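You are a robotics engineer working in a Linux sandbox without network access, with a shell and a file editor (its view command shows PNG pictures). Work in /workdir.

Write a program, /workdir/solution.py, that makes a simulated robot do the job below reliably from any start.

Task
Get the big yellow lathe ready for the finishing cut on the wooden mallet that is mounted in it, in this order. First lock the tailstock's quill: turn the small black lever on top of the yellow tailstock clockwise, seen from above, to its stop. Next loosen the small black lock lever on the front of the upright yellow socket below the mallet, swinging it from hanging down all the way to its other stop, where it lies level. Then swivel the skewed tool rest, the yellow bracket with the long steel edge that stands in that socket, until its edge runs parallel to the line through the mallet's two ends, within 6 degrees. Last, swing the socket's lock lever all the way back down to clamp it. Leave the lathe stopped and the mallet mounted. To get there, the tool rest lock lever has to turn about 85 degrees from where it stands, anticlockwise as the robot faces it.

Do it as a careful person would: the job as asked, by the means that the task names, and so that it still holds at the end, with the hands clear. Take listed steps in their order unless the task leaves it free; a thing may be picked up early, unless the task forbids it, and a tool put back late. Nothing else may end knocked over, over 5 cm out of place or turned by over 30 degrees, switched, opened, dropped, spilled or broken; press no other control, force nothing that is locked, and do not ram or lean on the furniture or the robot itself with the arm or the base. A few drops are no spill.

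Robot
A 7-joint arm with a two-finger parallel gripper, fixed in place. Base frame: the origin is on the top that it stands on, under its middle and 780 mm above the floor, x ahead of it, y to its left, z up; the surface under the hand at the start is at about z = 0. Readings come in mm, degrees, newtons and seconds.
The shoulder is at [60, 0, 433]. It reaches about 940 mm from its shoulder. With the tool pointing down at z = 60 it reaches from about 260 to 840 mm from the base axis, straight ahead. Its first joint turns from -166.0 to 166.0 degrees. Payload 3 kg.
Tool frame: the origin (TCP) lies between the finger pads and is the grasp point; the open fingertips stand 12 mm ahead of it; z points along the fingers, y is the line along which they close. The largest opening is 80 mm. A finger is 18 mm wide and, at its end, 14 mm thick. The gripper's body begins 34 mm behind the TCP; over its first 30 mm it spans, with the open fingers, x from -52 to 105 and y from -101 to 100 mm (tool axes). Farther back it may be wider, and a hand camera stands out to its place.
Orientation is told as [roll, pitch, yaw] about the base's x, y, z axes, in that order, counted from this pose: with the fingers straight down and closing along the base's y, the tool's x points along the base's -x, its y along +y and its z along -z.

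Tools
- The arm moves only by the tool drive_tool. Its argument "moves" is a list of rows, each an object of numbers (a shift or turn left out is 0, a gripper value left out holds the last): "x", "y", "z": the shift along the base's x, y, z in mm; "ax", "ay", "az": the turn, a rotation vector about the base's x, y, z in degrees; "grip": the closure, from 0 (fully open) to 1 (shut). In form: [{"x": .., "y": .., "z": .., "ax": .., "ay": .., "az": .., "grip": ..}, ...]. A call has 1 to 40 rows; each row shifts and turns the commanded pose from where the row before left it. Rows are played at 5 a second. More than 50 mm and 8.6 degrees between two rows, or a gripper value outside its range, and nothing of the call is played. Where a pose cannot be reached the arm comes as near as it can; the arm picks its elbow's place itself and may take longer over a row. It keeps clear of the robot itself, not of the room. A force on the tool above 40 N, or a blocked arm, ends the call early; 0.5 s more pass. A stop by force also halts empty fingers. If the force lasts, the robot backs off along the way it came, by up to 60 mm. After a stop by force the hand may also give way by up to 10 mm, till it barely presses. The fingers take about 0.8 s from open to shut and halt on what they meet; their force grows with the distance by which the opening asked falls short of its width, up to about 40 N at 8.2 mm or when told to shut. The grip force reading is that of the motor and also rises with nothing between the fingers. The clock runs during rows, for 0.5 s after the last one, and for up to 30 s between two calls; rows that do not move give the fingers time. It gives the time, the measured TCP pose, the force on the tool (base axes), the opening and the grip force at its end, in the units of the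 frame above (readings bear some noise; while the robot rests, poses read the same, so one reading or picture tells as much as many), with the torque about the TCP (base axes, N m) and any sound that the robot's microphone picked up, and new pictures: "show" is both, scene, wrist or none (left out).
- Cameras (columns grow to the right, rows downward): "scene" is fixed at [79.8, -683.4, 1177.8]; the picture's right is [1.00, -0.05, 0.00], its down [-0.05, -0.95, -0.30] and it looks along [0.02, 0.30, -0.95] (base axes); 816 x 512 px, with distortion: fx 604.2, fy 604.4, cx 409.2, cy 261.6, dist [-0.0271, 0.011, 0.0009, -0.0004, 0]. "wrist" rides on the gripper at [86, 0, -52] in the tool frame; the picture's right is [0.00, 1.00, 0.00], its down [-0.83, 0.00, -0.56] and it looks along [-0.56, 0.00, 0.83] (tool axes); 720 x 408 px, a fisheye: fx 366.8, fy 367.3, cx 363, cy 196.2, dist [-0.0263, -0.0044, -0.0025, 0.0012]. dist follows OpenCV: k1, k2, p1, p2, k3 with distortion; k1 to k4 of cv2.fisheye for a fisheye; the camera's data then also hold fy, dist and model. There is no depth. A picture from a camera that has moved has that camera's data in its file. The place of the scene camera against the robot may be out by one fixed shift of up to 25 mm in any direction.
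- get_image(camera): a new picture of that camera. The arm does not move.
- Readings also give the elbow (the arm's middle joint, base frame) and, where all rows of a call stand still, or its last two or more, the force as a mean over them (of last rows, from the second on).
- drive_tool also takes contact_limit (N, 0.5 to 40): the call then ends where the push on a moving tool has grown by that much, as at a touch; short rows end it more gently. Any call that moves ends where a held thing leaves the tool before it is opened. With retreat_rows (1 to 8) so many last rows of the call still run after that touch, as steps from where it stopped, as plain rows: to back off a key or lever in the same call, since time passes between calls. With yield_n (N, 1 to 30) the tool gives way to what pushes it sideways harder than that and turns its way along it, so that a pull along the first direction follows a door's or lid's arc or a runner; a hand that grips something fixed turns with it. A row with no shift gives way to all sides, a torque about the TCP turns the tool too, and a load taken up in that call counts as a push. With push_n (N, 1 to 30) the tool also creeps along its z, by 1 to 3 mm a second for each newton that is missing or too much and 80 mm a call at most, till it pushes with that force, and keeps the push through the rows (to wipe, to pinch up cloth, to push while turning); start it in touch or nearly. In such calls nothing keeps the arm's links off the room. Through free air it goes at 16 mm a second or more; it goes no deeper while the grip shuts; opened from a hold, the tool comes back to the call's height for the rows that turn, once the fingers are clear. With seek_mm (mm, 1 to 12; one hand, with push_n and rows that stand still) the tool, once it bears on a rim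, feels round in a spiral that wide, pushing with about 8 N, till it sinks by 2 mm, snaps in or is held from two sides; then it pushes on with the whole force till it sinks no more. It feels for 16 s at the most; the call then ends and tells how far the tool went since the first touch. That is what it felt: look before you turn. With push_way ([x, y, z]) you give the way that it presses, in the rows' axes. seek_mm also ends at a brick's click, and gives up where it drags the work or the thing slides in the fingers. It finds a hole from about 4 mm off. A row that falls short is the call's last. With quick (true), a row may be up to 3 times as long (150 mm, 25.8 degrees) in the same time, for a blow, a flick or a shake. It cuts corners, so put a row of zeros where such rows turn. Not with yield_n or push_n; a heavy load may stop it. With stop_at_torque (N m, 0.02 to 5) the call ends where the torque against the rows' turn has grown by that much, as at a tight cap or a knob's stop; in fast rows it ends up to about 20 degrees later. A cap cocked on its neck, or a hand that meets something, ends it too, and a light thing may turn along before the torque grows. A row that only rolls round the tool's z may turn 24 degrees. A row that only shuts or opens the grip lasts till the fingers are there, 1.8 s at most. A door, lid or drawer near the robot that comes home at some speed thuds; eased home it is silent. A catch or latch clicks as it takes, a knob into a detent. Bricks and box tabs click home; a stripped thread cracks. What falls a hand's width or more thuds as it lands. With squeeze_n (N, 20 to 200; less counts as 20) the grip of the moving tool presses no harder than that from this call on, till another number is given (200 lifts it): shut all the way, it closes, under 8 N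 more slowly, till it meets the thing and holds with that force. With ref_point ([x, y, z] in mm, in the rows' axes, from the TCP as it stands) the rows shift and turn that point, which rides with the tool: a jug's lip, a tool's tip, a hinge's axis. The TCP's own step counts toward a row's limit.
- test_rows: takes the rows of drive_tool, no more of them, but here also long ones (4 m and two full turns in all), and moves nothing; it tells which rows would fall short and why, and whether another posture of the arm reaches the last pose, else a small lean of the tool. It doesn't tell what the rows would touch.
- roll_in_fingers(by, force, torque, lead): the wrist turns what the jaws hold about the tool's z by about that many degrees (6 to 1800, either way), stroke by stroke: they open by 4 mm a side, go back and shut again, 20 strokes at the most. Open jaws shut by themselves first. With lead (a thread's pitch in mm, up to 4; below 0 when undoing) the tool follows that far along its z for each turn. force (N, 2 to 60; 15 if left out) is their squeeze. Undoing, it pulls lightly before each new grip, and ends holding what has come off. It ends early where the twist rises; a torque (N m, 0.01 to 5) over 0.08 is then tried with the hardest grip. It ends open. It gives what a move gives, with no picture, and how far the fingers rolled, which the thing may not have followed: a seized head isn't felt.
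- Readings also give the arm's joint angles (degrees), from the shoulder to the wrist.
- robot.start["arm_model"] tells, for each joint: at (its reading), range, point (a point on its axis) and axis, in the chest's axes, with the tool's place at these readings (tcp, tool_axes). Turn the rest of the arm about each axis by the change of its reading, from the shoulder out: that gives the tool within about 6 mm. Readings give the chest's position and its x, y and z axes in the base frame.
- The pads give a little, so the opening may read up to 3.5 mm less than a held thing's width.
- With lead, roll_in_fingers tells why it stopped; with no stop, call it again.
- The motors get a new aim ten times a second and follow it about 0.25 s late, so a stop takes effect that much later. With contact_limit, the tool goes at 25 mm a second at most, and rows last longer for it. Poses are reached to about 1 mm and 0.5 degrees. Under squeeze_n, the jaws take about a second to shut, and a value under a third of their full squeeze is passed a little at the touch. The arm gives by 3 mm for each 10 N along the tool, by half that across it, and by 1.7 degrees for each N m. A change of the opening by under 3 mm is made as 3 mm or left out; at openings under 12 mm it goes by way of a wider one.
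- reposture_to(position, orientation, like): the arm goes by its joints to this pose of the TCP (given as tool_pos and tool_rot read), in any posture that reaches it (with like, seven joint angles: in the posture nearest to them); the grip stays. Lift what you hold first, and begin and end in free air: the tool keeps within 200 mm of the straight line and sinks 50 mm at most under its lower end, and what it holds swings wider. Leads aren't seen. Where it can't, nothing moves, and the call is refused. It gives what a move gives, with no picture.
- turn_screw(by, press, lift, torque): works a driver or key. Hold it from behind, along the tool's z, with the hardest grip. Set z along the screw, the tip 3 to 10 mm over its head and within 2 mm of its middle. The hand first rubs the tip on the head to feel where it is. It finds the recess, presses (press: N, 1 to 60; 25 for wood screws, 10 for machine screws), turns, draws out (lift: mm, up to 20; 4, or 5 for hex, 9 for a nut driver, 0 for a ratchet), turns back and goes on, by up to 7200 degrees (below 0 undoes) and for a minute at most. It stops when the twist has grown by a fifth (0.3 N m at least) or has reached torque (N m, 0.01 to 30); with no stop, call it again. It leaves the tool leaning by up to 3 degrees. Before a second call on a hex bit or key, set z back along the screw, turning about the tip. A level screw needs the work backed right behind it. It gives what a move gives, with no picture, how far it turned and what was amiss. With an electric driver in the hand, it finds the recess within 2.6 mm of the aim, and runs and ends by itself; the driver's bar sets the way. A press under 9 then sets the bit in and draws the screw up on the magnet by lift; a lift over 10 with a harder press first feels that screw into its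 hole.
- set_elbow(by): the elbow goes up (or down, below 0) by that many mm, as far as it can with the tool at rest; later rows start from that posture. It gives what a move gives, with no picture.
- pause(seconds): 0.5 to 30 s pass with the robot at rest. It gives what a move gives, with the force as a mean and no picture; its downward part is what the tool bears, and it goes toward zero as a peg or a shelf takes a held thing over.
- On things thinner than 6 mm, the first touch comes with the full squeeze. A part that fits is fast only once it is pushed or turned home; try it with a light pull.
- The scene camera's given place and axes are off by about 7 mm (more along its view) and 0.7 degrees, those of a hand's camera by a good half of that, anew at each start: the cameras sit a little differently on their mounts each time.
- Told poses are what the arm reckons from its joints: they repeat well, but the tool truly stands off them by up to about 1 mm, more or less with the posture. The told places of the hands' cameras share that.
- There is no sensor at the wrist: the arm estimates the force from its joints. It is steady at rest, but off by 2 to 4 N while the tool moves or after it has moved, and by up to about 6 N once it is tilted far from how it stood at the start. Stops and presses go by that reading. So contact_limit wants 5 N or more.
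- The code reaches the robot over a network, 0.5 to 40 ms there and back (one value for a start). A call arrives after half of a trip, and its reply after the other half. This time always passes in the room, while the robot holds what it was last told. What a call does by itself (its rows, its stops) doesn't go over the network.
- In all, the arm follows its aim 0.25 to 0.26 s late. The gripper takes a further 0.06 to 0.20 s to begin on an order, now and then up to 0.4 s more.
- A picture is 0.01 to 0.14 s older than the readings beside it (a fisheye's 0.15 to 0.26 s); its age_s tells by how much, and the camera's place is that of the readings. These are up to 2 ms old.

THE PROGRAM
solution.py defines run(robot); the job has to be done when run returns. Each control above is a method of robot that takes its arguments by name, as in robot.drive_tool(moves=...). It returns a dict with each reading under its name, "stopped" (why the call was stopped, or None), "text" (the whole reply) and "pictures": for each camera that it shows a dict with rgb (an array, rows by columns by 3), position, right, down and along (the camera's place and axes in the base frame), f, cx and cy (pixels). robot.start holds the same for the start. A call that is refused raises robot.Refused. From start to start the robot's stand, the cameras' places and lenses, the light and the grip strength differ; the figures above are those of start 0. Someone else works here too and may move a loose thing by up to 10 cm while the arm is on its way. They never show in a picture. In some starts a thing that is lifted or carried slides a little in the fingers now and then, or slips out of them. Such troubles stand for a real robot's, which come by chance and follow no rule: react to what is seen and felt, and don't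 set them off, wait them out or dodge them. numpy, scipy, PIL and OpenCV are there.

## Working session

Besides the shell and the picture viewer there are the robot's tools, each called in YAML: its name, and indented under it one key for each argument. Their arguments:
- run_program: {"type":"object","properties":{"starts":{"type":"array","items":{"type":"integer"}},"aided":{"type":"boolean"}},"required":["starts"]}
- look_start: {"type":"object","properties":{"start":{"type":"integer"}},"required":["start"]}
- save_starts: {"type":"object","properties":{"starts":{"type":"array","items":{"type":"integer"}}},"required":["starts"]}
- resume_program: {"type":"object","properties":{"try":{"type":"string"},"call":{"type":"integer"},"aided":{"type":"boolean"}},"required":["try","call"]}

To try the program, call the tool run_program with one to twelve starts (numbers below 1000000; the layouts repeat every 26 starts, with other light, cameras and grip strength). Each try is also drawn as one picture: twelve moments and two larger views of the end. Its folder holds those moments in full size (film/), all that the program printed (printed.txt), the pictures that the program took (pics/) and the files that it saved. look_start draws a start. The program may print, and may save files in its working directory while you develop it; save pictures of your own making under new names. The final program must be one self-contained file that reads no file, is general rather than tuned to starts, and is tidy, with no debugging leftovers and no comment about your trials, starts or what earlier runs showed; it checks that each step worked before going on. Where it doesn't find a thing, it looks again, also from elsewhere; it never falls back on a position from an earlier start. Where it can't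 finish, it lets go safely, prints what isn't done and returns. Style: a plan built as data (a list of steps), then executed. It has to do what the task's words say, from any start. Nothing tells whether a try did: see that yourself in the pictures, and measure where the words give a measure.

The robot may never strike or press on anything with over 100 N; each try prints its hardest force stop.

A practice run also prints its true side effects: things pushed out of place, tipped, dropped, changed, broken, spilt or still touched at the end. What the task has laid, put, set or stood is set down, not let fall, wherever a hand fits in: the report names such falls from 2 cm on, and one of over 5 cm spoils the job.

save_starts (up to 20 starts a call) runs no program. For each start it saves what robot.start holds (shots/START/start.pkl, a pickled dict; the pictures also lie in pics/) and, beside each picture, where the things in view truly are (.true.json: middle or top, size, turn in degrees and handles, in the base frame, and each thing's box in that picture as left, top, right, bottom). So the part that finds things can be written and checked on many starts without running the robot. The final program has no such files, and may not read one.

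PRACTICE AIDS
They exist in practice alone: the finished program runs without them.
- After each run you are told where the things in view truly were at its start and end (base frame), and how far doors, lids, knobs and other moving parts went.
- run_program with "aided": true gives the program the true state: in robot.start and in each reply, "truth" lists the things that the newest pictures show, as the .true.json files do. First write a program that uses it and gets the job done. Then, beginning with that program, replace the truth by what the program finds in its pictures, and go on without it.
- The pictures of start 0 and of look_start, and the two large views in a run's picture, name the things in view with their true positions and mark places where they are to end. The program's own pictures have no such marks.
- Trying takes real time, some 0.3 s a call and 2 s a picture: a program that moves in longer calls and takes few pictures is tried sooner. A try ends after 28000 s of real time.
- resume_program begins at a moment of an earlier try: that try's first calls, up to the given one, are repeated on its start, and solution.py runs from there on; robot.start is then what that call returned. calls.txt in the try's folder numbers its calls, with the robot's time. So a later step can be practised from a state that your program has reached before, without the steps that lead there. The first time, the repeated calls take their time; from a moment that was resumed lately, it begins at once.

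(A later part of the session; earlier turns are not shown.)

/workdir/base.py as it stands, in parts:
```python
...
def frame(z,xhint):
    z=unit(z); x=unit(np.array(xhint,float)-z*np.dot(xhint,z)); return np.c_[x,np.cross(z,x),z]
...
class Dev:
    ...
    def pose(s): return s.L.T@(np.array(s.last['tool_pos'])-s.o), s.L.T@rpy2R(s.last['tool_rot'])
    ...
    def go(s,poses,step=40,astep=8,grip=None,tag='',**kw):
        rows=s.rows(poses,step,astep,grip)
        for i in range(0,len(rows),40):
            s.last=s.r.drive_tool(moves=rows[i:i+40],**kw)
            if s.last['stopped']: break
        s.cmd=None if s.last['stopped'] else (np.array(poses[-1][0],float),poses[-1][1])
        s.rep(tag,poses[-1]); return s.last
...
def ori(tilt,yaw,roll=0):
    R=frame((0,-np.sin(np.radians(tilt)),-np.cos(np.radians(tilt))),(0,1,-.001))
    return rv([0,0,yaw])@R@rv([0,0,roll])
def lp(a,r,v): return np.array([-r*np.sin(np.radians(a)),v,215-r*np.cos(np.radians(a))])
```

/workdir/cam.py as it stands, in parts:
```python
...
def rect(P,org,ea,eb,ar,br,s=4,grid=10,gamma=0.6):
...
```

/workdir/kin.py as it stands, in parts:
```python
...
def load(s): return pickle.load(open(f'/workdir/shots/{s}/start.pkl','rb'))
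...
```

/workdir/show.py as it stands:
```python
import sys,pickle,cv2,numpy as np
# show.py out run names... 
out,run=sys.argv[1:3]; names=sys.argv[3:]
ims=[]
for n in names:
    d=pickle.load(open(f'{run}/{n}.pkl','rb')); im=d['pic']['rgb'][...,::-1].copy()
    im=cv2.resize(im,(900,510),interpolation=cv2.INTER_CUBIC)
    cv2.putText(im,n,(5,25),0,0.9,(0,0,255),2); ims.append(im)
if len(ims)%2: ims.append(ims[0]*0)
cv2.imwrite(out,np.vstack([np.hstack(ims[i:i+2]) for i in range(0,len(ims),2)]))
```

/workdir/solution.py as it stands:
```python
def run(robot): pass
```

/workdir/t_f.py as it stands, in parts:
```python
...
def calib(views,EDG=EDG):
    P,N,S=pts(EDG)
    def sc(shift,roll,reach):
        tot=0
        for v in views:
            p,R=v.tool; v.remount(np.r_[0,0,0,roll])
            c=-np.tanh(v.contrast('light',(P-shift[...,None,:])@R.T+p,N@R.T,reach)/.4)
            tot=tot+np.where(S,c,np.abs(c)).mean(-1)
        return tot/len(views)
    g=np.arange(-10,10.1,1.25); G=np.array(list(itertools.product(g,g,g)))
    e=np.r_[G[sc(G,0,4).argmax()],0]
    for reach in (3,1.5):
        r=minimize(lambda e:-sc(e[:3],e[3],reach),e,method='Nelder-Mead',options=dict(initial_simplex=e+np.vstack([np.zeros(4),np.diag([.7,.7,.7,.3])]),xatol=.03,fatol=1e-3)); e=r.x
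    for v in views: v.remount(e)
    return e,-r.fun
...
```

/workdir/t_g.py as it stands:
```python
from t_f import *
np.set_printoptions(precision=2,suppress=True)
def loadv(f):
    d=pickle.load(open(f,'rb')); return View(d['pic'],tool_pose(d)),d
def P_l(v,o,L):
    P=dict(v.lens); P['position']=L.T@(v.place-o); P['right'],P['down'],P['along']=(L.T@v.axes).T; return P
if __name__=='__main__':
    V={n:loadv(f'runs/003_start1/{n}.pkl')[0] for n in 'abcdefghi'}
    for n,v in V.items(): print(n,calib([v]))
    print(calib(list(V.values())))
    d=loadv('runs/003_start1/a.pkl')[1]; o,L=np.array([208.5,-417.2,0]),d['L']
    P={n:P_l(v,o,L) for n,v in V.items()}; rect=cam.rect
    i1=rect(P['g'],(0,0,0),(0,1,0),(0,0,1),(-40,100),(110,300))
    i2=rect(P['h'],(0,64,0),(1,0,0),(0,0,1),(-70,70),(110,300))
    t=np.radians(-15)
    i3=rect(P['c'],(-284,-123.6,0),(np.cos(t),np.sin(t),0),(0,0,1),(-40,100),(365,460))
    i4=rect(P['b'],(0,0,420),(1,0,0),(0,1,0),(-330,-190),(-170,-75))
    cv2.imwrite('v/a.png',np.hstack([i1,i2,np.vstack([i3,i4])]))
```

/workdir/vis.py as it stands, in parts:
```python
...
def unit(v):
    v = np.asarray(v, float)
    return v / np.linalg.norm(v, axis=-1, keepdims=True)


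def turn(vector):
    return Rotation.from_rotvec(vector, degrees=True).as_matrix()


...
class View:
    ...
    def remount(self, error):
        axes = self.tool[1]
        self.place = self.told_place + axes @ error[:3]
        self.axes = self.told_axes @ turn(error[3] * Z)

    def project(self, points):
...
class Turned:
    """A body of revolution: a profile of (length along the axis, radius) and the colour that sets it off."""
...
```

resume_program:
  try: "runs/008_start13"
  call: 58
  aided: true

```text
start 13: the program ran to its end; ended at 71 s after 0 calls; force stops 0; side effects: tool rest was forced against its lock; picture: runs/010_start13/film.png
truly, at the start (base frame, mm): quill lock lever middle [420.0, 519.0, 410.0], turned to 80.0 degrees (shut 0.0, open 90.0); tool rest lock lever middle [148.0, 334.0, 201.0], turned to 0.0 degrees (shut 0.0, open 90.0); tool rest middle [141.0, 403.0, 318.0], turned to 19.7 degrees (shut -25.0, open 25.0)
truly, at the end (base frame, mm): quill lock lever middle [433.0, 528.0, 410.0], turned to 0.0 degrees (shut 0.0, open 90.0); tool rest lock lever middle [162.0, 333.0, 215.0], turned to 90.0 degrees (shut 0.0, open 90.0); tool rest middle [146.0, 405.0, 317.0], turned to -4.3 degrees (shut -25.0, open 25.0); tool rest post middle [148.0, 392.0, 212.0], slid to -1.5 (shut -24.0, open 25.0); banjo lock lever middle [238.0, 322.0, 115.0], turned to -0.0 degrees (shut 0.0, open 50.0); live centre middle [309.0, 500.0, 350.0], turned to 0.7 degrees (shut 0.0, open 360.0); tool rest banjo middle [152.0, 464.0, 131.0], slid to 1.1 (shut -30.0, open 70.0); tailstock door middle [445.0, 450.0, 292.0], turned to -0.0 degrees (shut 0.0, open 100.0); tailstock quill middle [394.0, 500.0, 350.0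], slid to -0.2 (shut -40.0, open 40.0); banjo clamp block middle [153.0, 491.0, 84.0], slid to -2.3 (shut -170.0, open 130.0); roughing gouge middle [280.0, 226.0, 19.0], turned -179.0 degrees; mallet blank middle [126.0, 500.0, 350.0], turned 103.0 degrees; tailstock middle [474.0, 495.0, 203.0], slid to 0.0 (shut -160.0, open 200.0); tailstock lock lever middle [587.0, 398.0, 155.0], turned to -0.0 degrees (shut 0.0, open 55.0); spindle gouge middle [471.0, 162.0, 16.0], turned 178.0 degrees; tailstock hand wheel middle [600.0, 503.0, 348.0], turned to -14.1 degrees (shut -3600.0, open 3600.0)
truly, parts that move: quill lock lever turns from 0 (shut) to 90 (open) degrees: 80 at the start, 0 to 80 on the way, 0 at the end; tool rest lock lever turns from 0 (shut) to 90 (open) degrees: 0 at the start, 0 to 90 on the way, 90 at the end; tool rest turns from -25 (shut) to 25 (open) degrees: 19.7 at the start, -4.3 to 19.7 on the way, -4.3 at the end; banjo lock lever turns from 0 (shut) to 50 (open) degrees: -0 at the start, -0 to -0 on the way, -0 at the end; tool rest banjo slides from -30 (shut) to 70 (open) mm: 1.1 at the start, 1.1 to 1.1 on the way, 1.1 at the end; live centre turns from 0 (shut) to 360 (open) degrees: 0.7 at the start, 0.7 to 0.7 on the way, 0.7 at the end; tailstock door turns from 0 (shut) to 100 (open) degrees: -0 at the start, -0 to -0 on the way, -0 at the end; tailstock quill slides from -40 (shut) to 40 (open) mm: -0.2 at the start, -0.2 to -0.2 on the way, -0.2 at the end
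```

resume_program:
  try: "runs/008_start13"
  call: 32
  aided: true

```text
start 13: the program ran to its end; ended at 36 s after 0 calls; force stops 0; side effects: none; picture: runs/011_start13/film.png
truly, at the start (base frame, mm): quill lock lever middle [420.0, 519.0, 410.0], turned to 80.0 degrees (shut 0.0, open 90.0); tool rest lock lever middle [148.0, 334.0, 201.0], turned to 0.0 degrees (shut 0.0, open 90.0); tool rest middle [141.0, 403.0, 318.0], turned to 19.7 degrees (shut -25.0, open 25.0)
truly, at the end (base frame, mm): quill lock lever middle [433.0, 528.0, 410.0], turned to -0.0 degrees (shut 0.0, open 90.0); tool rest lock lever middle [148.0, 333.0, 201.0], turned to 0.0 degrees (shut 0.0, open 90.0); tool rest middle [141.0, 403.0, 318.0], turned to 19.4 degrees (shut -25.0, open 25.0); banjo lock lever middle [238.0, 322.0, 115.0], turned to -0.0 degrees (shut 0.0, open 50.0); tool rest banjo middle [152.0, 464.0, 131.0], slid to 1.1 (shut -30.0, open 70.0); roughing gouge middle [280.0, 226.0, 19.0], turned -179.0 degrees; mallet blank middle [126.0, 504.0, 349.0], turned 163.0 degrees; live centre middle [309.0, 500.0, 350.0], turned to -0.1 degrees (shut 0.0, open 360.0); tailstock door middle [445.0, 450.0, 292.0], turned to -0.0 degrees (shut 0.0, open 100.0); tailstock quill middle [394.0, 500.0, 350.0], slid to -0.2 (shut -40.0, open 40.0); tailstock middle [474.0, 495.0, 203.0], slid to 0.0 (shut -160.0, open 200.0); belt cover hand nut middle [-192.0, 378.0, 152.0], turned to 0.0 degrees (shut 0.0, open 360.0); stop button middle [-182.0, 384.0, 305.0], slid to -0.0 (shut 0.0, open 4.0); start button middle [-235.0, 384.0, 305.0], slid to -0.0 (shut 0.0, open 4.0); tailstock lock lever middle [587.0, 398.0, 155.0],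 turned to -0.0 degrees (shut 0.0, open 55.0); direction knob middle [-192.0, 368.0, 407.0], turned to -30.0 degrees (shut -30.0, open 30.0)
truly, parts that move: quill lock lever turns from 0 (shut) to 90 (open) degrees: 80 at the start, -0 to 80 on the way, -0 at the end; tool rest lock lever turns from 0 (shut) to 90 (open) degrees: 0 at the start, 0 to 0 on the way, 0 at the end; tool rest turns from -25 (shut) to 25 (open) degrees: 19.7 at the start, 19.4 to 19.7 on the way, 19.4 at the end; live centre turns from 0 (shut) to 360 (open) degrees: 0 at the start, -0.1 to 0 on the way, -0.1 at the end; tailstock quill slides from -40 (shut) to 40 (open) mm: -0.2 at the start, -0.2 to -0.2 on the way, -0.2 at the end; tailstock door turns from 0 (shut) to 100 (open) degrees: -0 at the start, -0 to -0 on the way, -0 at the end; tool rest banjo slides from -30 (shut) to 70 (open) mm: 0.7 at the start, 0.7 to 1.1 on the way, 1.1 at the end; tailstock hand wheel turns from -3600 (shut) to 3600 (open) degrees: -14.1 at the start, -14.1 to -14.1 on the way, -14.1 at the end
```

```bash
cd /workdir; python3 - <<'E'
import pickle
d=pickle.load(open('runs/008_start13/l0.pkl','rb'))
for t in d['truth']:
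    if t['name'] in('tool rest','tool rest lock lever','mallet blank','tool rest post'): print(t)
E
cat > ex6.py <<'E'
def run(robot):
    D=Dev(robot); D.rep=lambda *a:None
    R=ori(60,40,15); off=R@[0,47,0]
    def P(a,r=46,v=77,back=0): return lp(a,r,v)-off-back*R[:,2],R
    def tr(): return [t['now'] for t in D.last['truth'] if t['name'] in('tool rest lock lever','tool rest')]
    D.go([P(-22),P(-16)],contact_limit=25)
    for a in np.arange(-12,26,2):
        D.go([P(a)],contact_limit=25); print(a,D.last['time'],tr(),round(np.linalg.norm(D.last['ft_force']),1),end='; ')
    D.go([P(a-15)])
E
cat base.py ex6.py > solution.py
```

```text
{'name': 'tool rest lock lever', 'centre': [148.0, 333.0, 201.0], 'handles': [[148.0, 325.0, 176.0]], 'moves': 'turns', 'axis': [0.0, -1.0, 0.0], 'pivot': [148.0, 363.0, 215.0], 'now': 0.0, 'shut_open': [0.0, 90.0]}
{'name': 'tool rest', 'centre': [141.0, 403.0, 318.0], 'handles': [[250.0, 459.0, 343.0]], 'moves': 'turns', 'axis': [0.0, 0.0, 1.0], 'pivot': [148.0, 392.0, 270.0], 'now': 19.4, 'shut_open': [-25.0, 25.0]}
{'name': 'tool rest post', 'centre': [148.0, 392.0, 213.0], 'handles': [[148.0, 392.0, 286.0]], 'moves': 'slides', 'axis': [0.0, 0.0, 1.0], 'now': 0.0, 'shut_open': [-24.0, 25.0]}
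{'name': 'mallet blank', 'centre': [126.0, 504.0, 349.0], 'size': [108.0, 108.0, 321.0], 'yaw': 163.0, 'tilt': 90, 'foot_top_z': [294.0, 404.0]}
```

resume_program:
  try: "runs/008_start13"
  call: 32
  aided: true

```text
start 13: the program ran to its end; ended at 51 s after 21 calls; force stops 0; side effects: tool rest was forced against its lock; picture: runs/012_start13/film.png
truly, at the start (base frame, mm): quill lock lever middle [420.0, 519.0, 410.0], turned to 80.0 degrees (shut 0.0, open 90.0); tool rest lock lever middle [148.0, 334.0, 201.0], turned to 0.0 degrees (shut 0.0, open 90.0); tool rest middle [141.0, 403.0, 318.0], turned to 19.7 degrees (shut -25.0, open 25.0)
truly, at the end (base frame, mm): quill lock lever middle [433.0, 528.0, 410.0], turned to 0.0 degrees (shut 0.0, open 90.0); tool rest lock lever middle [156.0, 333.0, 204.0], turned to 37.6 degrees (shut 0.0, open 90.0); tool rest middle [141.0, 403.0, 318.0], turned to 16.7 degrees (shut -25.0, open 25.0); banjo lock lever middle [238.0, 322.0, 115.0], turned to -0.0 degrees (shut 0.0, open 50.0); tool rest post middle [148.0, 392.0, 212.0], slid to -0.9 (shut -24.0, open 25.0); tool rest banjo middle [151.0, 464.0, 131.0], slid to 1.3 (shut -30.0, open 70.0); roughing gouge middle [280.0, 226.0, 19.0], turned -179.0 degrees; mallet blank middle [126.0, 500.0, 350.0], turned 95.0 degrees; live centre middle [309.0, 500.0, 350.0], turned to 0.3 degrees (shut 0.0, open 360.0); tailstock door middle [445.0, 450.0, 292.0], turned to -0.0 degrees (shut 0.0, open 100.0); tailstock quill middle [394.0, 500.0, 350.0], slid to -0.2 (shut -40.0, open 40.0); tailstock middle [474.0, 495.0, 203.0], slid to 0.1 (shut -160.0, open 200.0); belt cover hand nut middle [-192.0, 378.0, 152.0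], turned to 0.0 degrees (shut 0.0, open 360.0); tailstock lock lever middle [587.0, 398.0, 155.0], turned to -0.0 degrees (shut 0.0, open 55.0); spindle gouge middle [471.0, 162.0, 16.0], turned 178.0 degrees; stop button middle [-182.0, 384.0, 305.0], slid to -0.0 (shut 0.0, open 4.0)
truly, parts that move: quill lock lever turns from 0 (shut) to 90 (open) degrees: 80 at the start, -0 to 80 on the way, 0 at the end; tool rest lock lever turns from 0 (shut) to 90 (open) degrees: 0 at the start, 0 to 37.6 on the way, 37.6 at the end; tool rest turns from -25 (shut) to 25 (open) degrees: 19.7 at the start, 16.7 to 19.7 on the way, 16.7 at the end; tool rest post slides from -24 (shut) to 25 (open) mm: 0 at the start, -0.9 to 0.1 on the way, -0.9 at the end; banjo lock lever turns from 0 (shut) to 50 (open) degrees: -0 at the start, -0 to -0 on the way, -0 at the end; tool rest banjo slides from -30 (shut) to 70 (open) mm: 1.1 at the start, 1.1 to 1.3 on the way, 1.3 at the end; live centre turns from 0 (shut) to 360 (open) degrees: -0.1 at the start, -0.1 to 0.3 on the way, 0.3 at the end; tailstock door turns from 0 (shut) to 100 (open) degrees: -0 at the start, -0 to -0 on the way, -0 at the end
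-12 37.6 [0.2, 19.3] 6.8; -10 38.3 [0.8, 19.3] 9.3; -8 39.0 [2.7, 19.3] 9.9; -6 39.7 [5.3, 19.2] 10.2; -4 40.5 [7.0, 19.0] 9.7; -2 41.2 [9.1, 18.9] 11.3; 0 41.9 [11.1, 18.8] 11.4; 2 42.6 [13.1, 18.7] 11.1; 4 43.4 [16.7, 18.6] 9.7; 6 44.1 [18.1, 17.1] 10.8; 8 44.8 [19.9, 17.0] 13.2; 10 45.5 [22.6, 16.9] 12.7; 12 46.2 [24.9, 16.8] 12.2; 14 47.0 [26.9, 16.8] 13.1; 16 47.7 [28.9, 16.8] 12.4; 18 48.4 [30.7, 16.8] 13.2; 20 49.1 [32.9, 16.7] 12.9; 22 49.9 [35.0, 16.7] 14.9; 24 50.6 [37.6, 16.7] 15.9;
```

```bash
cd /workdir; head -16 runs/008_start13/calls.txt | paste - - - -; cat > ex6.py <<'E'
def run(robot):
    D=Dev(robot); D.rep=lambda *a:None
    R=ori(60,40,15); off=R@[0,47,0]; V=ori(0,0)
    def P(a,r=46,v=77,back=0): return lp(a,r,v)-off-back*R[:,2],R
    def Q(a,z=418): return np.array([-284+48*np.cos(np.radians(a)),-123.6+48*np.sin(np.radians(a)),z]),V
    def tr(): return [t['now'] for t in D.last['truth'] if t['name'] in('quill lock lever','tool rest lock lever','tool rest')]
    if D.pose()[0][2]<300:
        D.go([P(-10),P(10),P(30),P(45)]); print(D.last['time'],tr())
        D.go([P(25)])
    else:
        for a in np.arange(4,-66,-2):
            D.go([Q(a)],contact_limit=25); print(round(D.last['time']),tr()[::2],end='; ')
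        D.go([Q(a+15),Q(a+15,480)])
E
cat base.py ex6.py > solution.py
```

```text
1 3.6 s drive_tool	2 4.6 s pause	3 4.6 s get_image	4 6.7 s drive_tool
5 7.7 s pause	6 7.7 s get_image	7 9.2 s drive_tool	8 11.9 s drive_tool
9 14.9 s drive_tool	10 15.6 s drive_tool	11 16.3 s drive_tool	12 17.1 s drive_tool
13 17.8 s drive_tool	14 18.5 s drive_tool	15 19.2 s drive_tool	16 20.4 s drive_tool
```

resume_program:
  try: "runs/008_start13"
  call: 32
  aided: true

```text
start 13: the program ran to its end; ended at 38 s after 2 calls; force stops 0; side effects: none; picture: runs/013_start13/film.png
truly, at the start (base frame, mm): quill lock lever middle [420.0, 519.0, 410.0], turned to 80.0 degrees (shut 0.0, open 90.0); tool rest lock lever middle [148.0, 334.0, 201.0], turned to 0.0 degrees (shut 0.0, open 90.0); tool rest middle [141.0, 403.0, 318.0], turned to 19.7 degrees (shut -25.0, open 25.0)
truly, at the end (base frame, mm): quill lock lever middle [433.0, 528.0, 410.0], turned to 0.0 degrees (shut 0.0, open 90.0); tool rest lock lever middle [160.0, 333.0, 208.0], turned to 59.3 degrees (shut 0.0, open 90.0); tool rest middle [142.0, 403.0, 319.0], turned to 14.7 degrees (shut -25.0, open 25.0); banjo lock lever middle [238.0, 322.0, 115.0], turned to -0.0 degrees (shut 0.0, open 50.0); tool rest post middle [148.0, 392.0, 213.0], slid to 0.2 (shut -24.0, open 25.0); tool rest banjo middle [151.0, 464.0, 131.0], slid to 1.1 (shut -30.0, open 70.0); roughing gouge middle [280.0, 226.0, 19.0], turned -179.0 degrees; live centre middle [309.0, 500.0, 350.0], turned to -0.2 degrees (shut 0.0, open 360.0); mallet blank middle [126.0, 500.0, 350.0], turned 101.0 degrees; tailstock door middle [445.0, 450.0, 292.0], turned to -0.0 degrees (shut 0.0, open 100.0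); tailstock quill middle [394.0, 500.0, 350.0], slid to -0.2 (shut -40.0, open 40.0); tailstock middle [474.0, 495.0, 203.0], slid to 0.1 (shut -160.0, open 200.0); tailstock lock lever middle [587.0, 398.0, 155.0], turned to -0.0 degrees (shut 0.0, open 55.0); spindle gouge middle [471.0, 162.0, 16.0], turned 178.0 degrees; belt cover hand nut middle [-192.0, 378.0, 152.0], turned to 0.0 degrees (shut 0.0, open 360.0); outside calipers middle [386.0, -5.0, 1.0], turned 0.0 degrees
truly, parts that move: quill lock lever turns from 0 (shut) to 90 (open) degrees: 80 at the start, -0 to 80 on the way, 0 at the end; tool rest lock lever turns from 0 (shut) to 90 (open) degrees: 0 at the start, 0 to 59.3 on the way, 59.3 at the end; tool rest turns from -25 (shut) to 25 (open) degrees: 19.7 at the start, 14.7 to 19.7 on the way, 14.7 at the end; tool rest post slides from -24 (shut) to 25 (open) mm: 0 at the start, 0 to 0.2 on the way, 0.2 at the end; banjo lock lever turns from 0 (shut) to 50 (open) degrees: -0 at the start, -0 to -0 on the way, -0 at the end; tool rest banjo slides from -30 (shut) to 70 (open) mm: 1.1 at the start, 1.1 to 1.1 on the way, 1.1 at the end; live centre turns from 0 (shut) to 360 (open) degrees: -0.1 at the start, -0.2 to -0.1 on the way, -0.2 at the end; tailstock door turns from 0 (shut) to 100 (open) degrees: -0 at the start, -0 to -0 on the way, -0 at the end
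37.1 [-0.0, 59.2, 18.6]
```

resume_program:
  try: "runs/008_start13"
  call: 8
  aided: true

```text
start 13: the program ran to its end; ended at 39 s after 36 calls; force stops 0; side effects: none; picture: runs/014_start13/film.png
truly, at the start (base frame, mm): quill lock lever middle [420.0, 519.0, 410.0], turned to 80.0 degrees (shut 0.0, open 90.0); tool rest lock lever middle [148.0, 334.0, 201.0], turned to 0.0 degrees (shut 0.0, open 90.0); tool rest middle [141.0, 403.0, 318.0], turned to 19.7 degrees (shut -25.0, open 25.0)
truly, at the end (base frame, mm): quill lock lever middle [432.0, 528.0, 410.0], turned to 3.7 degrees (shut 0.0, open 90.0); tool rest lock lever middle [148.0, 333.0, 201.0], turned to 0.0 degrees (shut 0.0, open 90.0); tool rest middle [141.0, 402.0, 319.0], turned to 18.7 degrees (shut -25.0, open 25.0); tailstock quill middle [394.0, 500.0, 350.0], slid to -0.2 (shut -40.0, open 40.0); live centre middle [309.0, 500.0, 350.0], turned to 0.2 degrees (shut 0.0, open 360.0); tailstock door middle [445.0, 450.0, 292.0], turned to -0.0 degrees (shut 0.0, open 100.0); tailstock hand wheel middle [600.0, 503.0, 348.0], turned to -14.1 degrees (shut -3600.0, open 3600.0); tailstock middle [474.0, 495.0, 203.0], slid to 0.1 (shut -160.0, open 200.0); mallet blank middle [126.0, 502.0, 349.0], turned 106.0 degrees; tool rest post middle [148.0, 391.0, 213.0], slid to 0.1 (shut -24.0, open 25.0); tailstock lock lever middle [587.0, 398.0, 155.0], turned to -0.0 degrees (shut 0.0, open 55.0); tool rest banjo middle [152.0, 464.0, 131.0], slid to 1.7 (shut -30.0, open 70.0)
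truly, parts that move: quill lock lever turns from 0 (shut) to 90 (open) degrees: 80 at the start, 3.7 to 80 on the way, 3.7 at the end; tool rest lock lever turns from 0 (shut) to 90 (open) degrees: 0 at the start, 0 to 0 on the way, 0 at the end; tool rest turns from -25 (shut) to 25 (open) degrees: 19.7 at the start, 18.7 to 19.7 on the way, 18.7 at the end; live centre turns from 0 (shut) to 360 (open) degrees: 0 at the start, -0.2 to 0.2 on the way, 0.2 at the end; tailstock quill slides from -40 (shut) to 40 (open) mm: -0.2 at the start, -0.2 to -0.2 on the way, -0.2 at the end; tailstock door turns from 0 (shut) to 100 (open) degrees: -0 at the start, -0 to -0 on the way, -0 at the end; tool rest banjo slides from -30 (shut) to 70 (open) mm: 0.7 at the start, 0.7 to 1.7 on the way, 1.7 at the end; tailstock hand wheel turns from -3600 (shut) to 3600 (open) degrees: -14.1 at the start, -14.1 to -14.1 on the way, -14.1 at the end
13 [79.1, 19.7]; 14 [77.7, 19.7]; 14 [74.4, 19.6]; 15 [70.9, 19.6]; 16 [68.3, 19.5]; 17 [66.3, 19.5]; 17 [62.0, 19.5]; 18 [61.4, 19.4]; 19 [58.0, 19.4]; 20 [56.1, 19.4]; 20 [53.5, 19.3]; 21 [50.5, 19.3]; 22 [49.3, 19.3]; 22 [46.9, 19.2]; 23 [44.7, 19.2]; 24 [42.4, 19.2]; 25 [38.8, 19.1]; 25 [37.3, 19.1]; 26 [34.7, 19.1]; 27 [32.3, 19.1]; 28 [30.2, 19.0]; 28 [26.7, 19.0]; 29 [26.0, 19.0]; 30 [23.2, 18.9]; 30 [21.5, 18.9]; 31 [20.1, 18.9]; 32 [18.8, 18.9]; 32 [15.8, 18.8]; 33 [14.6, 18.8]; 34 [12.7, 18.8]; 35 [10.2, 18.8]; 35 [8.0, 18.7]; 36 [7.5, 18.7]; 37 [4.1, 18.7]; 38 [3.7, 18.7];
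```

```bash
cd /workdir; cat > ex6.py <<'E'
def run(robot):
    D=Dev(robot); D.rep=lambda *a:None
    R=ori(60,40,15); off=R@[0,47,0]; V=ori(0,0)
    def P(a,r=46,v=77,back=0): return lp(a,r,v)-off-back*R[:,2],R
    def tr():
        T={t['name']:t for t in D.last['truth']}
        print(round(D.last['time'],1),[T[n]['now'] for n in('tool rest lock lever','tool rest','tool rest post')],T['mallet blank']['centre'][1],T['mallet blank']['yaw'],end='; ')
    D.go([P(-10),P(10)]); tr()
    for i in range(3): D.last=robot.pause(seconds=.5); tr()
    for a in range(16,70,6):
        D.go([P(a)]); tr()
    D.go([P(45)])
E
cat base.py ex6.py > solution.py
```

```text
(no output)
```

resume_program:
  try: "runs/008_start13"
  call: 32
  aided: true

```text
start 13: the program ran to its end; ended at 47 s after 14 calls; force stops 0; side effects: none; picture: runs/015_start13/film.png
truly, at the start (base frame, mm): quill lock lever middle [420.0, 519.0, 410.0], turned to 80.0 degrees (shut 0.0, open 90.0); tool rest lock lever middle [148.0, 334.0, 201.0], turned to 0.0 degrees (shut 0.0, open 90.0); tool rest middle [141.0, 403.0, 318.0], turned to 19.7 degrees (shut -25.0, open 25.0)
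truly, at the end (base frame, mm): quill lock lever middle [433.0, 528.0, 410.0], turned to 0.0 degrees (shut 0.0, open 90.0); tool rest lock lever middle [162.0, 333.0, 212.0], turned to 77.2 degrees (shut 0.0, open 90.0); tool rest middle [141.0, 403.0, 317.0], turned to 16.6 degrees (shut -25.0, open 25.0); banjo lock lever middle [238.0, 322.0, 115.0], turned to -0.0 degrees (shut 0.0, open 50.0); tool rest post middle [148.0, 392.0, 212.0], slid to -1.3 (shut -24.0, open 25.0); tool rest banjo middle [151.0, 464.0, 131.0], slid to 1.1 (shut -30.0, open 70.0); roughing gouge middle [280.0, 226.0, 19.0], turned -179.0 degrees; live centre middle [309.0, 500.0, 350.0], turned to 0.2 degrees (shut 0.0, open 360.0); mallet blank middle [126.0, 500.0, 350.0], turned 99.0 degrees; tailstock door middle [445.0, 450.0, 292.0], turned to -0.0 degrees (shut 0.0, open 100.0); tailstock quill middle [394.0, 500.0, 350.0], slid to -0.2 (shut -40.0, open 40.0); tailstock middle [474.0, 495.0, 203.0], slid to 0.1 (shut -160.0, open 200.0); tailstock lock lever middle [587.0, 398.0, 155.0], turned to -0.0 degrees (shut 0.0, open 55.0); spindle gouge middle [471.0, 162.0, 16.0], turned 178.0 degrees; outside calipers middle [386.0, -5.0, 1.0], turned 0.0 degrees; belt cover hand nut middle [-192.0, 378.0, 152.0], turned to 0.0 degrees (shut 0.0, open 360.0)
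truly, parts that move: quill lock lever turns from 0 (shut) to 90 (open) degrees: 80 at the start, -0 to 80 on the way, 0 at the end; tool rest lock lever turns from 0 (shut) to 90 (open) degrees: 0 at the start, 0 to 77.2 on the way, 77.2 at the end; tool rest turns from -25 (shut) to 25 (open) degrees: 19.7 at the start, 16.6 to 19.7 on the way, 16.6 at the end; tool rest post slides from -24 (shut) to 25 (open) mm: 0 at the start, -1.3 to 0.1 on the way, -1.3 at the end; banjo lock lever turns from 0 (shut) to 50 (open) degrees: -0 at the start, -0 to -0 on the way, -0 at the end; tool rest banjo slides from -30 (shut) to 70 (open) mm: 1.1 at the start, 1.1 to 1.1 on the way, 1.1 at the end; live centre turns from 0 (shut) to 360 (open) degrees: -0.1 at the start, -0.1 to 0.2 on the way, 0.2 at the end; tailstock door turns from 0 (shut) to 100 (open) degrees: -0 at the start, -0 to -0 on the way, -0 at the end
36.7 [22.4, 18.7, 0.1] 503.0 129.0; 37.8 [22.6, 16.7, 0.1] 500.0 99.0; 38.8 [22.9, 16.7, 0.1] 500.0 99.0; 39.8 [23.1, 16.7, -0.0] 500.0 99.0; 40.5 [28.4, 16.7, -0.1] 500.0 99.0; 41.2 [35.0, 16.7, -0.3] 500.0 99.0; 42.0 [42.1, 16.7, -0.4] 500.0 99.0; 42.7 [47.5, 16.7, -0.5] 500.0 99.0; 43.4 [53.5, 16.7, -0.7] 500.0 99.0; 44.1 [59.6, 16.7, -0.8] 500.0 99.0; 44.9 [65.5, 16.6, -0.9] 500.0 99.0; 45.6 [71.1, 16.6, -1.1] 500.0 99.0; 46.3 [77.2, 16.6, -1.2] 500.0 99.0;
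```

```bash
cd /workdir; sed -i 's/(900,510)/(720,408)/' show.py; python3 show.py v/a.png runs/008_start2 o0 o2 q0 q1 f0 p0 l0 p1 l3 p2
```

```text
(no output)
```

View /workdir/v/a.png

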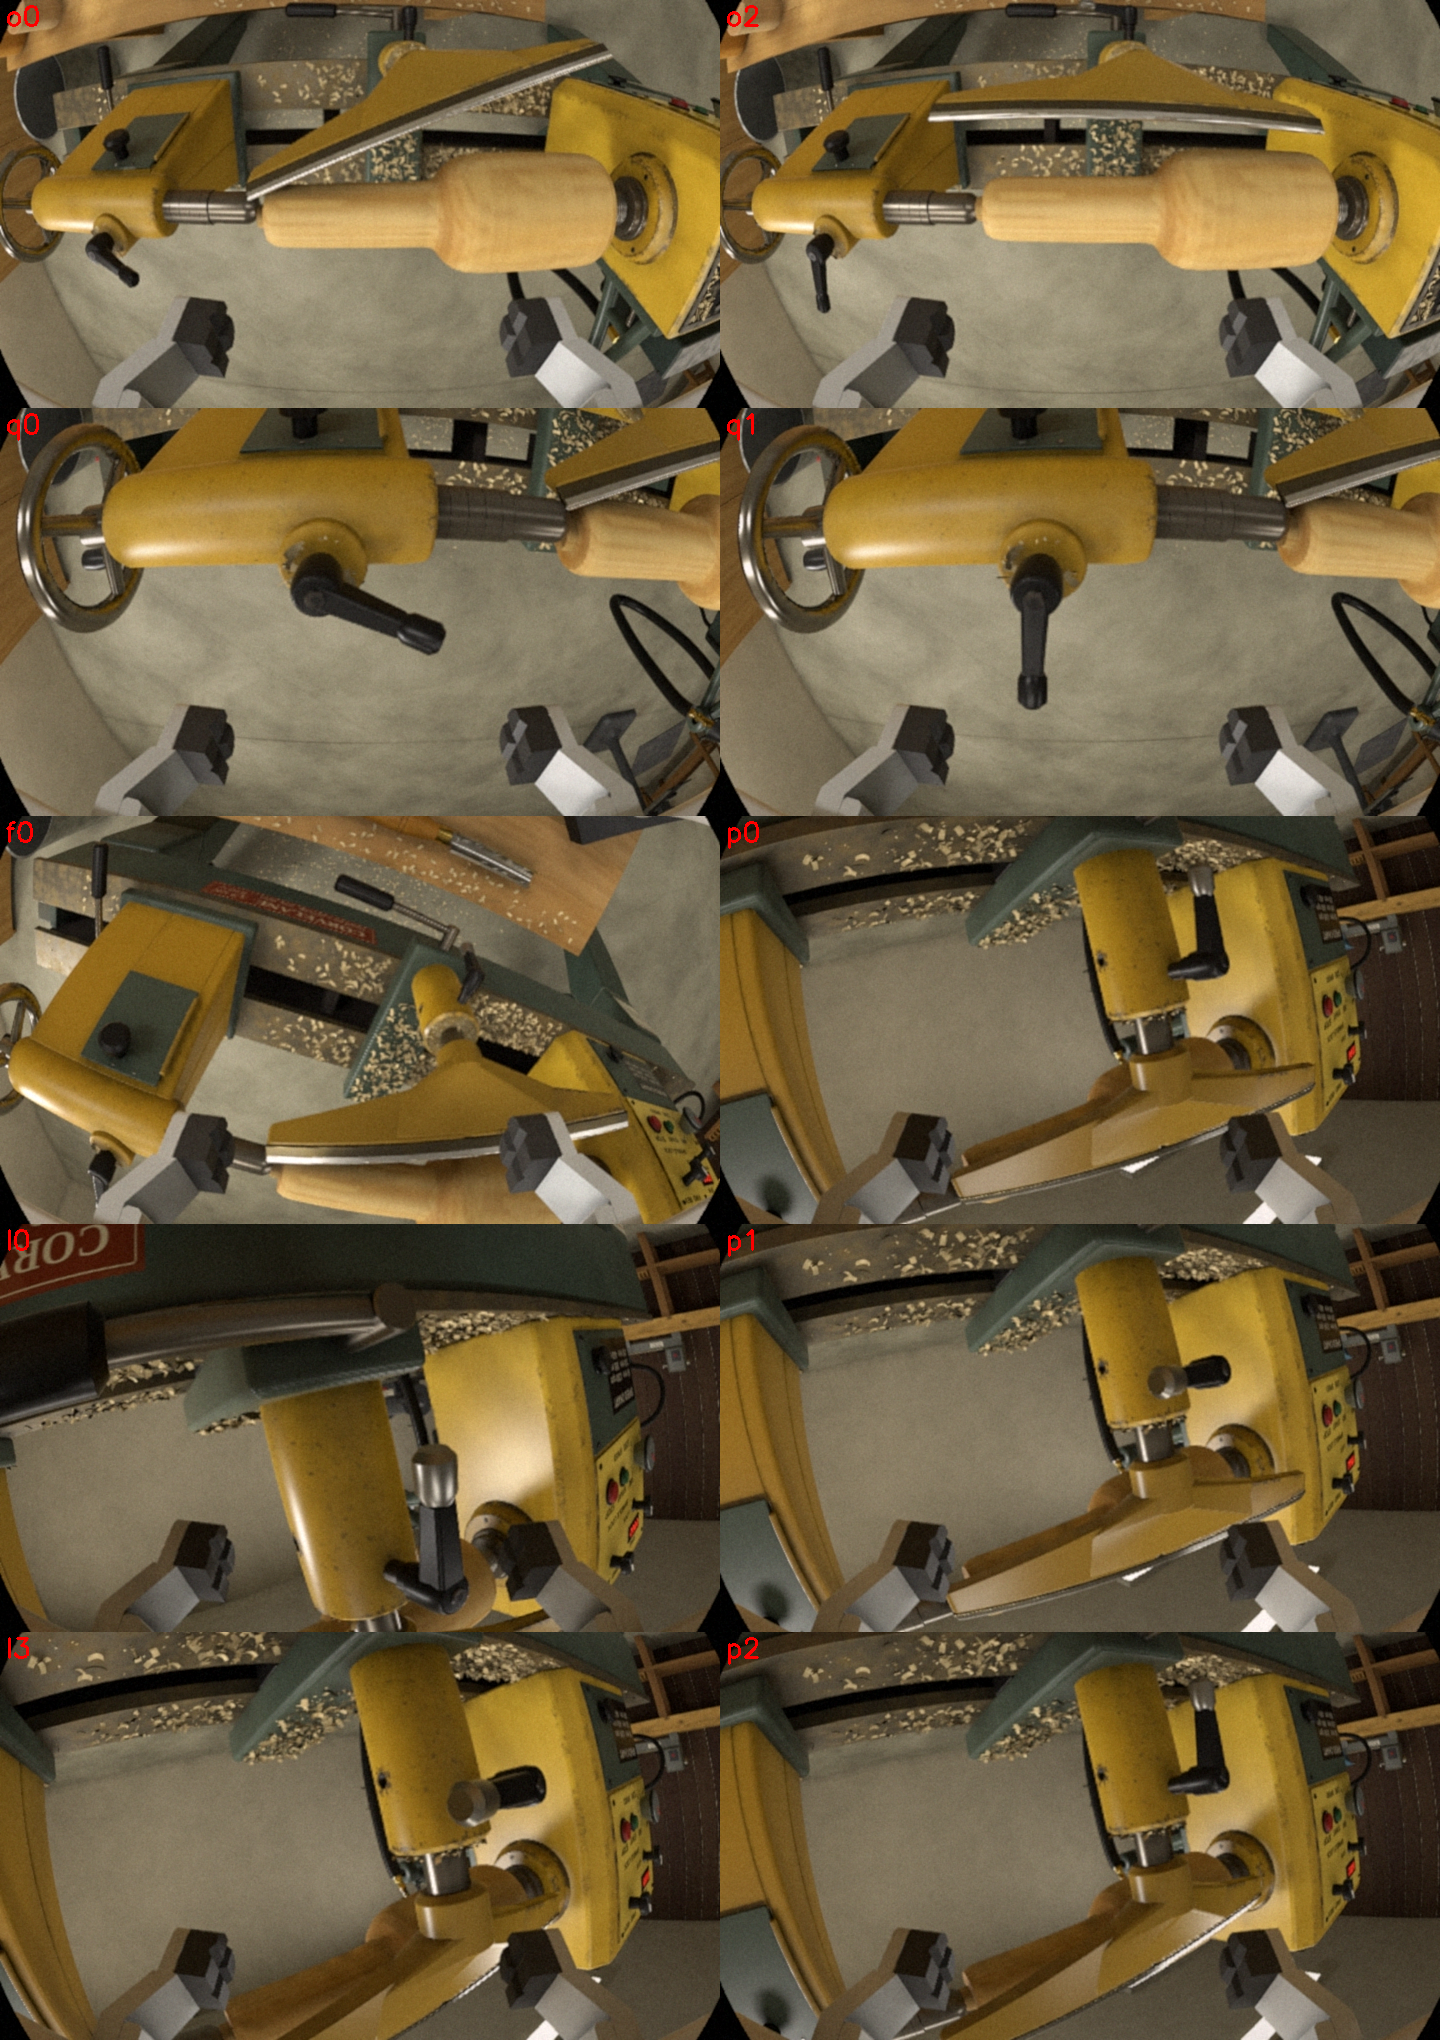

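```bash
cd /workdir; cat > t_h.py <<'E'
from t_g import *
def loadrun(run,names):
    V={};T={}
    for n in names:
        V[n],d=loadv(f'runs/{run}/{n}.pkl'); T[n]={t['name']:t for t in d['truth']}
    e,q=calib([V[n] for n in names[:3]])
    for v in V.values(): v.remount(e)
    return V,T,d['o'],d['L'],e,q
if __name__=='__main__':
    V,T,o,L,e,q=loadrun('008_start1',['o0','q0','q1','o2','p0','l0','p1','f0','o3','s2']); print(e,q,o,T['o2']['tool rest'])
    P={n:P_l(v,o,L) for n,v in V.items()}; rect=cam.rect
    i1=rect(P['o2'],(0,0,350),(1,0,0),(0,1,0),(-440,220),(-190,40),s=2.6)
    i2=rect(P['q0'],(0,0,350),(1,0,0),(0,1,0),(-440,220),(-190,-40),s=2.6)
    cv2.imwrite('v/a.png',np.vstack([i1,i2]))
E
python3 t_h.py
```

```text
[-4.09  2.44  5.67  0.44] 0.6479125022888184 [ 208. -417.    0.] {'name': 'tool rest', 'centre': [218.0, -425.0, 317.0], 'handles': [[136.0, -516.0, 342.0]], 'moves': 'turns', 'axis': [0.0, 0.0, 1.0], 'pivot': [208.0, -417.0, 269.0], 'now': -4.7, 'shut_open': [-25.0, 25.0]}
```

View /workdir/v/a.png

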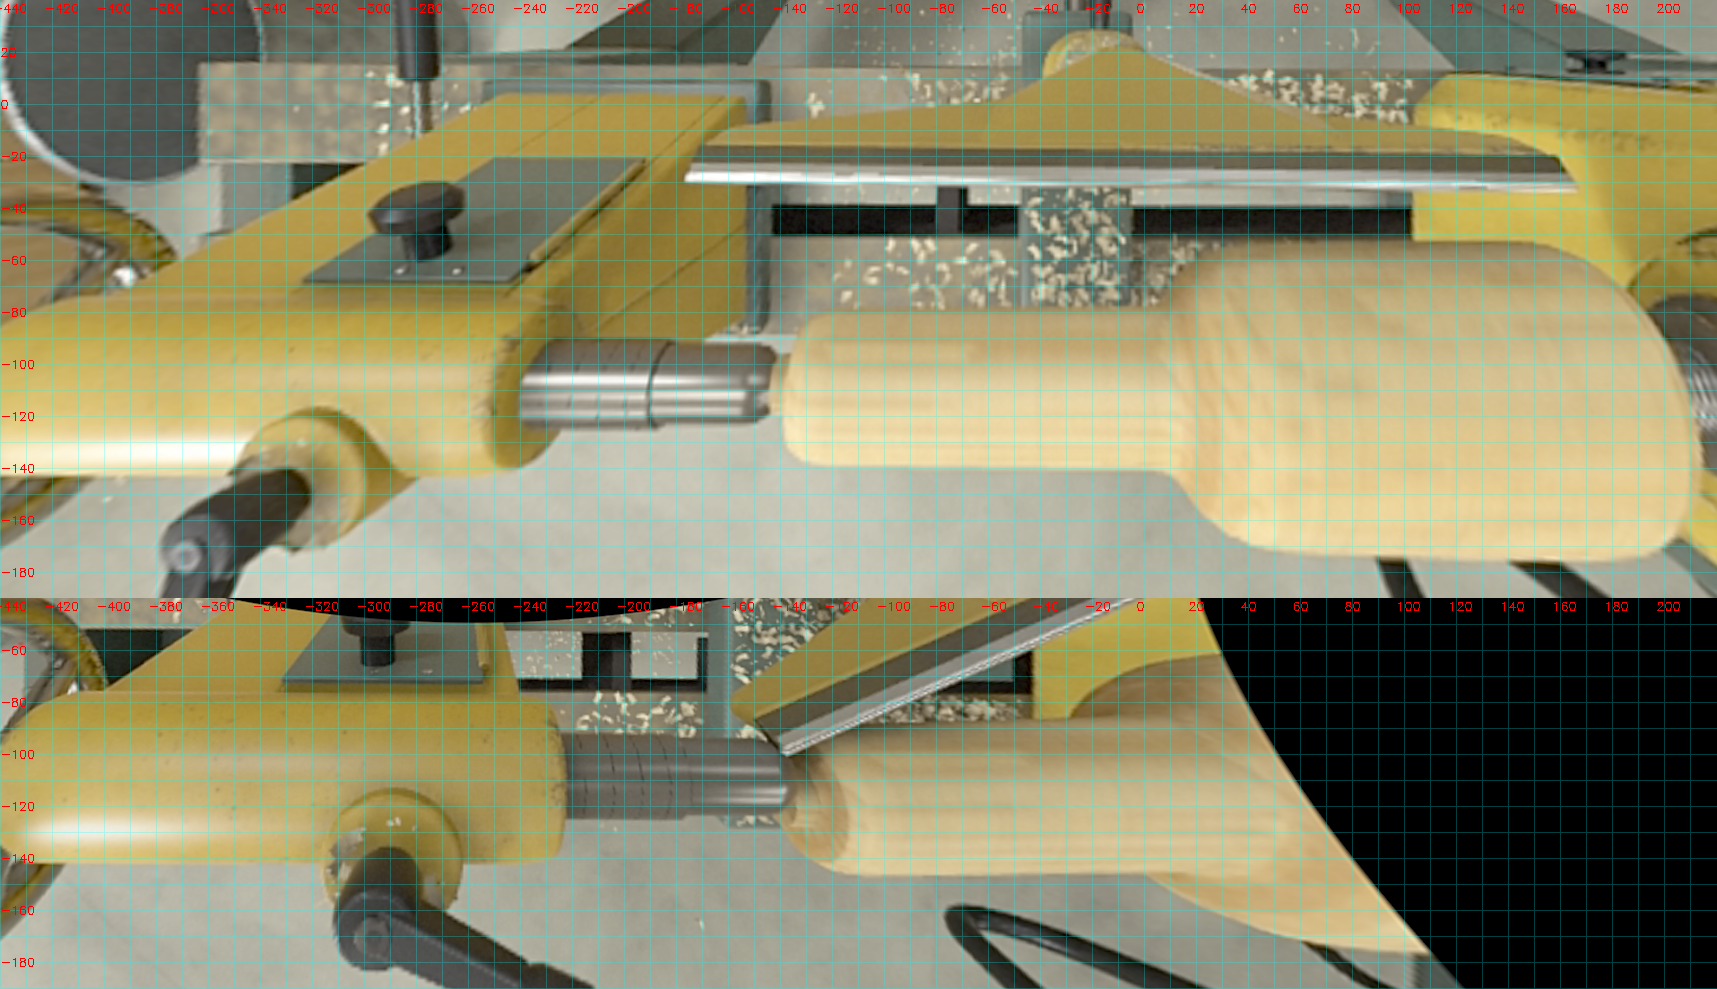

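```bash
cd /workdir; cat > fit.py <<'E'
from vis import *


class Frame:
    """An upright frame in the robot's base frame."""

    def __init__(self, origin, heading):
        self.origin, self.heading, self.axes = np.array(origin, float), heading, turn(heading * Z)

    def moved(self, shift, twist=0.0):
        return Frame(self.to_base(shift), self.heading + twist)

    def to_base(self, points):
        return self.origin + points @ self.axes.T

    def from_base(self, points):
        return (points - self.origin) @ self.axes


class Edge:
    """A straight border between two colours; the normal points away from the side that the sign describes."""

    def __init__(self, start, end, normal, channel, sign, step=3.0):
        self.points = np.linspace(start, end, int(np.linalg.norm(np.subtract(end, start)) / step) + 2)
        self.normals = np.broadcast_to(unit(normal), self.points.shape)
        self.channel, self.sign = channel, sign

    def outline(self, eye):
        return self.points, self.normals


class Model:
    """Outlines that stand still and outlines that turn about an axis through the model's origin."""

    def __init__(self, axis, still, turning):
        self.axis, self.still, self.turning = axis, still, turning

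    def outlines(self, eye, angle):
        for parts, axes in ((self.still, np.eye(3)), (self.turning, turn(angle * self.axis))):
            for part in parts:
                points, normals = part.outline(eye @ axes)
                yield part, points @ axes.T, normals @ axes.T

    def score(self, views, frame, shifts, angle, reach):
        evidence = []
        for view in views:
            for part, points, normals in self.outlines(frame.from_base(view.place) - shifts.mean(0), angle):
                contrast = view.contrast(part.channel, frame.to_base(points + shifts[:, None]), normals @ frame.axes.T, reach)
                strength = np.tanh(contrast / SCALE[part.channel])
                evidence.append(part.sign * strength if part.sign else np.abs(strength))
        return np.hstack(evidence).mean(1)

    def fit(self, views, frame, angles, span, step, reach=4.0):
        shifts = np.array(list(itertools.product(*[np.arange(-(s // step), s // step + 1) * step for s in span])), float)
        scores = np.array([self.score(views, frame, shifts, angle, reach) for angle in angles])
        angle, shift = np.unravel_index(scores.argmax(), scores.shape)
        best = np.append(shifts[shift], angles[angle])
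        free = np.append(np.array(span) > 0, True)
        for reach in (reach, 1.5):
            simplex = best + np.vstack([np.zeros(4), np.diag([1, 1, 1, 0.8])[free]])
            def cost(values):
                best[free] = values
                return -self.score(views, frame, best[None, :3], best[3], reach)[0]
            result = minimize(cost, best[free], method="Nelder-Mead", options={"initial_simplex": simplex[:, free], "xatol": 0.08, "fatol": 2e-3})
            best[free] = result.x
        return frame.moved(best[:3]), best[3], -result.fun

SCALE={'light':.3,'yellow':.2,'paint':.2}
E
cat > shapes.py <<'E'
from fit import *
PAR=dict(mu0=-138,mr0=15,mu1=-128,mr1=25.5,mu2=14,mr2=28,mu3=26,mr3=44,mu4=44,mr4=52.5,mu5=168,mr5=54,mu6=183,mr6=44,
 bu0=-420,bu1=-228,br=31,qr=15.5,
 qz0=388,qz1=418,qhr=9.8,qaz=409,qas=.33,qa0=10,qa1=42,qar0=6.5,qar1=5.5,qk0=44,qk1=62,qkr=7.7,qbz=387,qbr=22,
 sr=28.5,sz0=-73,sz1=22,nv0=29,nv1=45,nr=6,hv1=68,hr=9.6,av=60,as_=.14,a0=10,a1=42,ar0=6.5,ar1=5.5,k0=43,k1=58,kr=7.6,
 ev=-17,ez=340,rv=-27,rz=348,rr=3.5)
def build(p=PAR):
    g=type('g',(),p)
    mallet=Turned((0,-107.6,350),X,[(g.mu0,0),(g.mu0,g.mr0),(g.mu1,g.mr1),(g.mu2,g.mr2),(g.mu3,g.mr3),(g.mu4,g.mr4),(g.mu5,g.mr5),(g.mu6,g.mr6),(g.mu6,0)],'yellow',1,6)
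    barrel=Turned((0,-107.6,350),X,[(g.bu0,g.br),(g.bu1,g.br),(g.bu1,0)],'yellow',1,6)
    quill=Turned((0,-107.6,350),X,[(-225,g.qr),(-160,g.qr)],'light',0,6)
    qh=Turned((0,0,0),Z,[(g.qz0,0),(g.qz0,g.qhr),(g.qz1,g.qhr),(g.qz1,0)],'light',-1,2)
    qa=Turned((0,0,g.qaz),(1,0,g.qas),[(g.qa0,g.qar0),(g.qa1,g.qar1)],'light',-1,2)
    qk=Turned((0,0,g.qaz),(1,0,g.qas),[(g.qk0,g.qkr),(g.qk1,g.qkr),(g.qk1,0)],'light',0,2)
    so=Turned((0,0,215),Z,[(g.sz0,0),(g.sz0,g.sr),(g.sz1,g.sr)],'yellow',1,4)
    hub=Turned((0,0,215),Y,[(g.nv0,0),(g.nv0,g.nr),(g.nv1-3,g.nr),(g.nv1,g.hr),(g.hv1,g.hr),(g.hv1,0)],'light',-1,2)
    arm=Turned((0,g.av,0),(0,g.as_,-1),[(g.a0,g.ar0),(g.a1,g.ar1)],'light',-1,2)
    knob=Turned((0,g.av,0),(0,g.as_,-1),[(g.k0,0),(g.k0,g.kr),(g.k1,g.kr),(g.k1,0)],'yellow',-1,2)
    so.origin[2]=0; hub.origin[2]=0
    edge=Edge((-165,g.ev,g.ez),(155,g.ev,g.ez),(0,-1,1),'yellow',1,5)
    rod=Turned((0,g.rv,g.rz),X,[(-172,g.rr),(164,g.rr)],'light',0,8)
    return dict(lathe=Model(Z,[],[mallet,barrel,quill]),mallet=Model(Z,[],[mallet]),quill=Model(Z,[qh],[qa,qk]),socket=Model(Y,[so,hub],[arm,knob]),rest=Model(Z,[],[edge,rod]))
OFF=dict(lathe=np.zeros(3),mallet=np.zeros(3),rest=np.zeros(3),quill=np.array([-284,-123.6,0]),socket=np.array([0,0,215.]))
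def draw(v,items,s=2,crop=None):
    im=cv2.resize((255*(v.lens['rgb'][...,::-1]/255.)**.7).astype(np.uint8),None,fx=s,fy=s,interpolation=cv2.INTER_CUBIC)
    for m,f,a in items:
        for part,P,N in m.outlines(f.from_base(v.place),a):
            for x,y in (v.project(f.to_base(P))+.5)*s-.5: cv2.circle(im,(int(round(x)),int(round(y))),1,(0,0,255),-1)
    return im if crop is None else im[crop[2]*s:crop[3]*s,crop[0]*s:crop[1]*s]
E
cat > t_i.py <<'E'
from t_h import *
from shapes import *
import kin
ORG={0:(173.2,-381.8,45),1:(208.5,-417.2,45),2:(243.9,-381.8,45),13:(148,392,180),23:(392,-48,90)}
def ang(m,T):
    return {'lathe':0,'mallet':0,'quill':T['quill lock lever']['now']-95,'socket':T['tool rest lock lever']['now'],'rest':T['tool rest']['now']+4.4}[m]
def data():
    out=[]
    for s in (0,1,2,13):
        V,T,o,L,e,q=loadrun(f'008_start{s}',['o0','q0','q1','o1','o2','p0','l0','p1','l3','p2','f0','o3','s0','s1','s2'])
        acc={}
        for n in ['o0','q0','q1','f0','s0','p0','l0','p1','s1','o1','o2','l3','p2','s2','o3']:
            acc.update(T[n]); T[n]=dict(acc)
        out.append((V,T,Frame((*ORG[s][:2],0),ORG[s][2])))
    return out
if __name__=='__main__':
    D=data(); M=build(); V,T,F=D[1]
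    def it(n,ms): return [(M[m],F.moved(OFF[m]),ang(m,T[n])) for m in ms]
    a=draw(V['o2'],it('o2',['lathe','rest','quill','socket']))
    b=np.hstack([draw(V['q0'],it('q0',['lathe','quill']),3,(250,490,80,300)),draw(V['p0'],it('p0',['socket']),3,(320,560,10,230))])
    c=np.hstack([draw(V['l0'],it('l0',['socket']),3,(250,490,160,400)),draw(V['l3'],it('l3',['socket']),3,(330,570,10,250))])
    cv2.imwrite('v/a.png',np.vstack([a,b,c]))
E
python3 t_i.py
```

```text
(no output)
```

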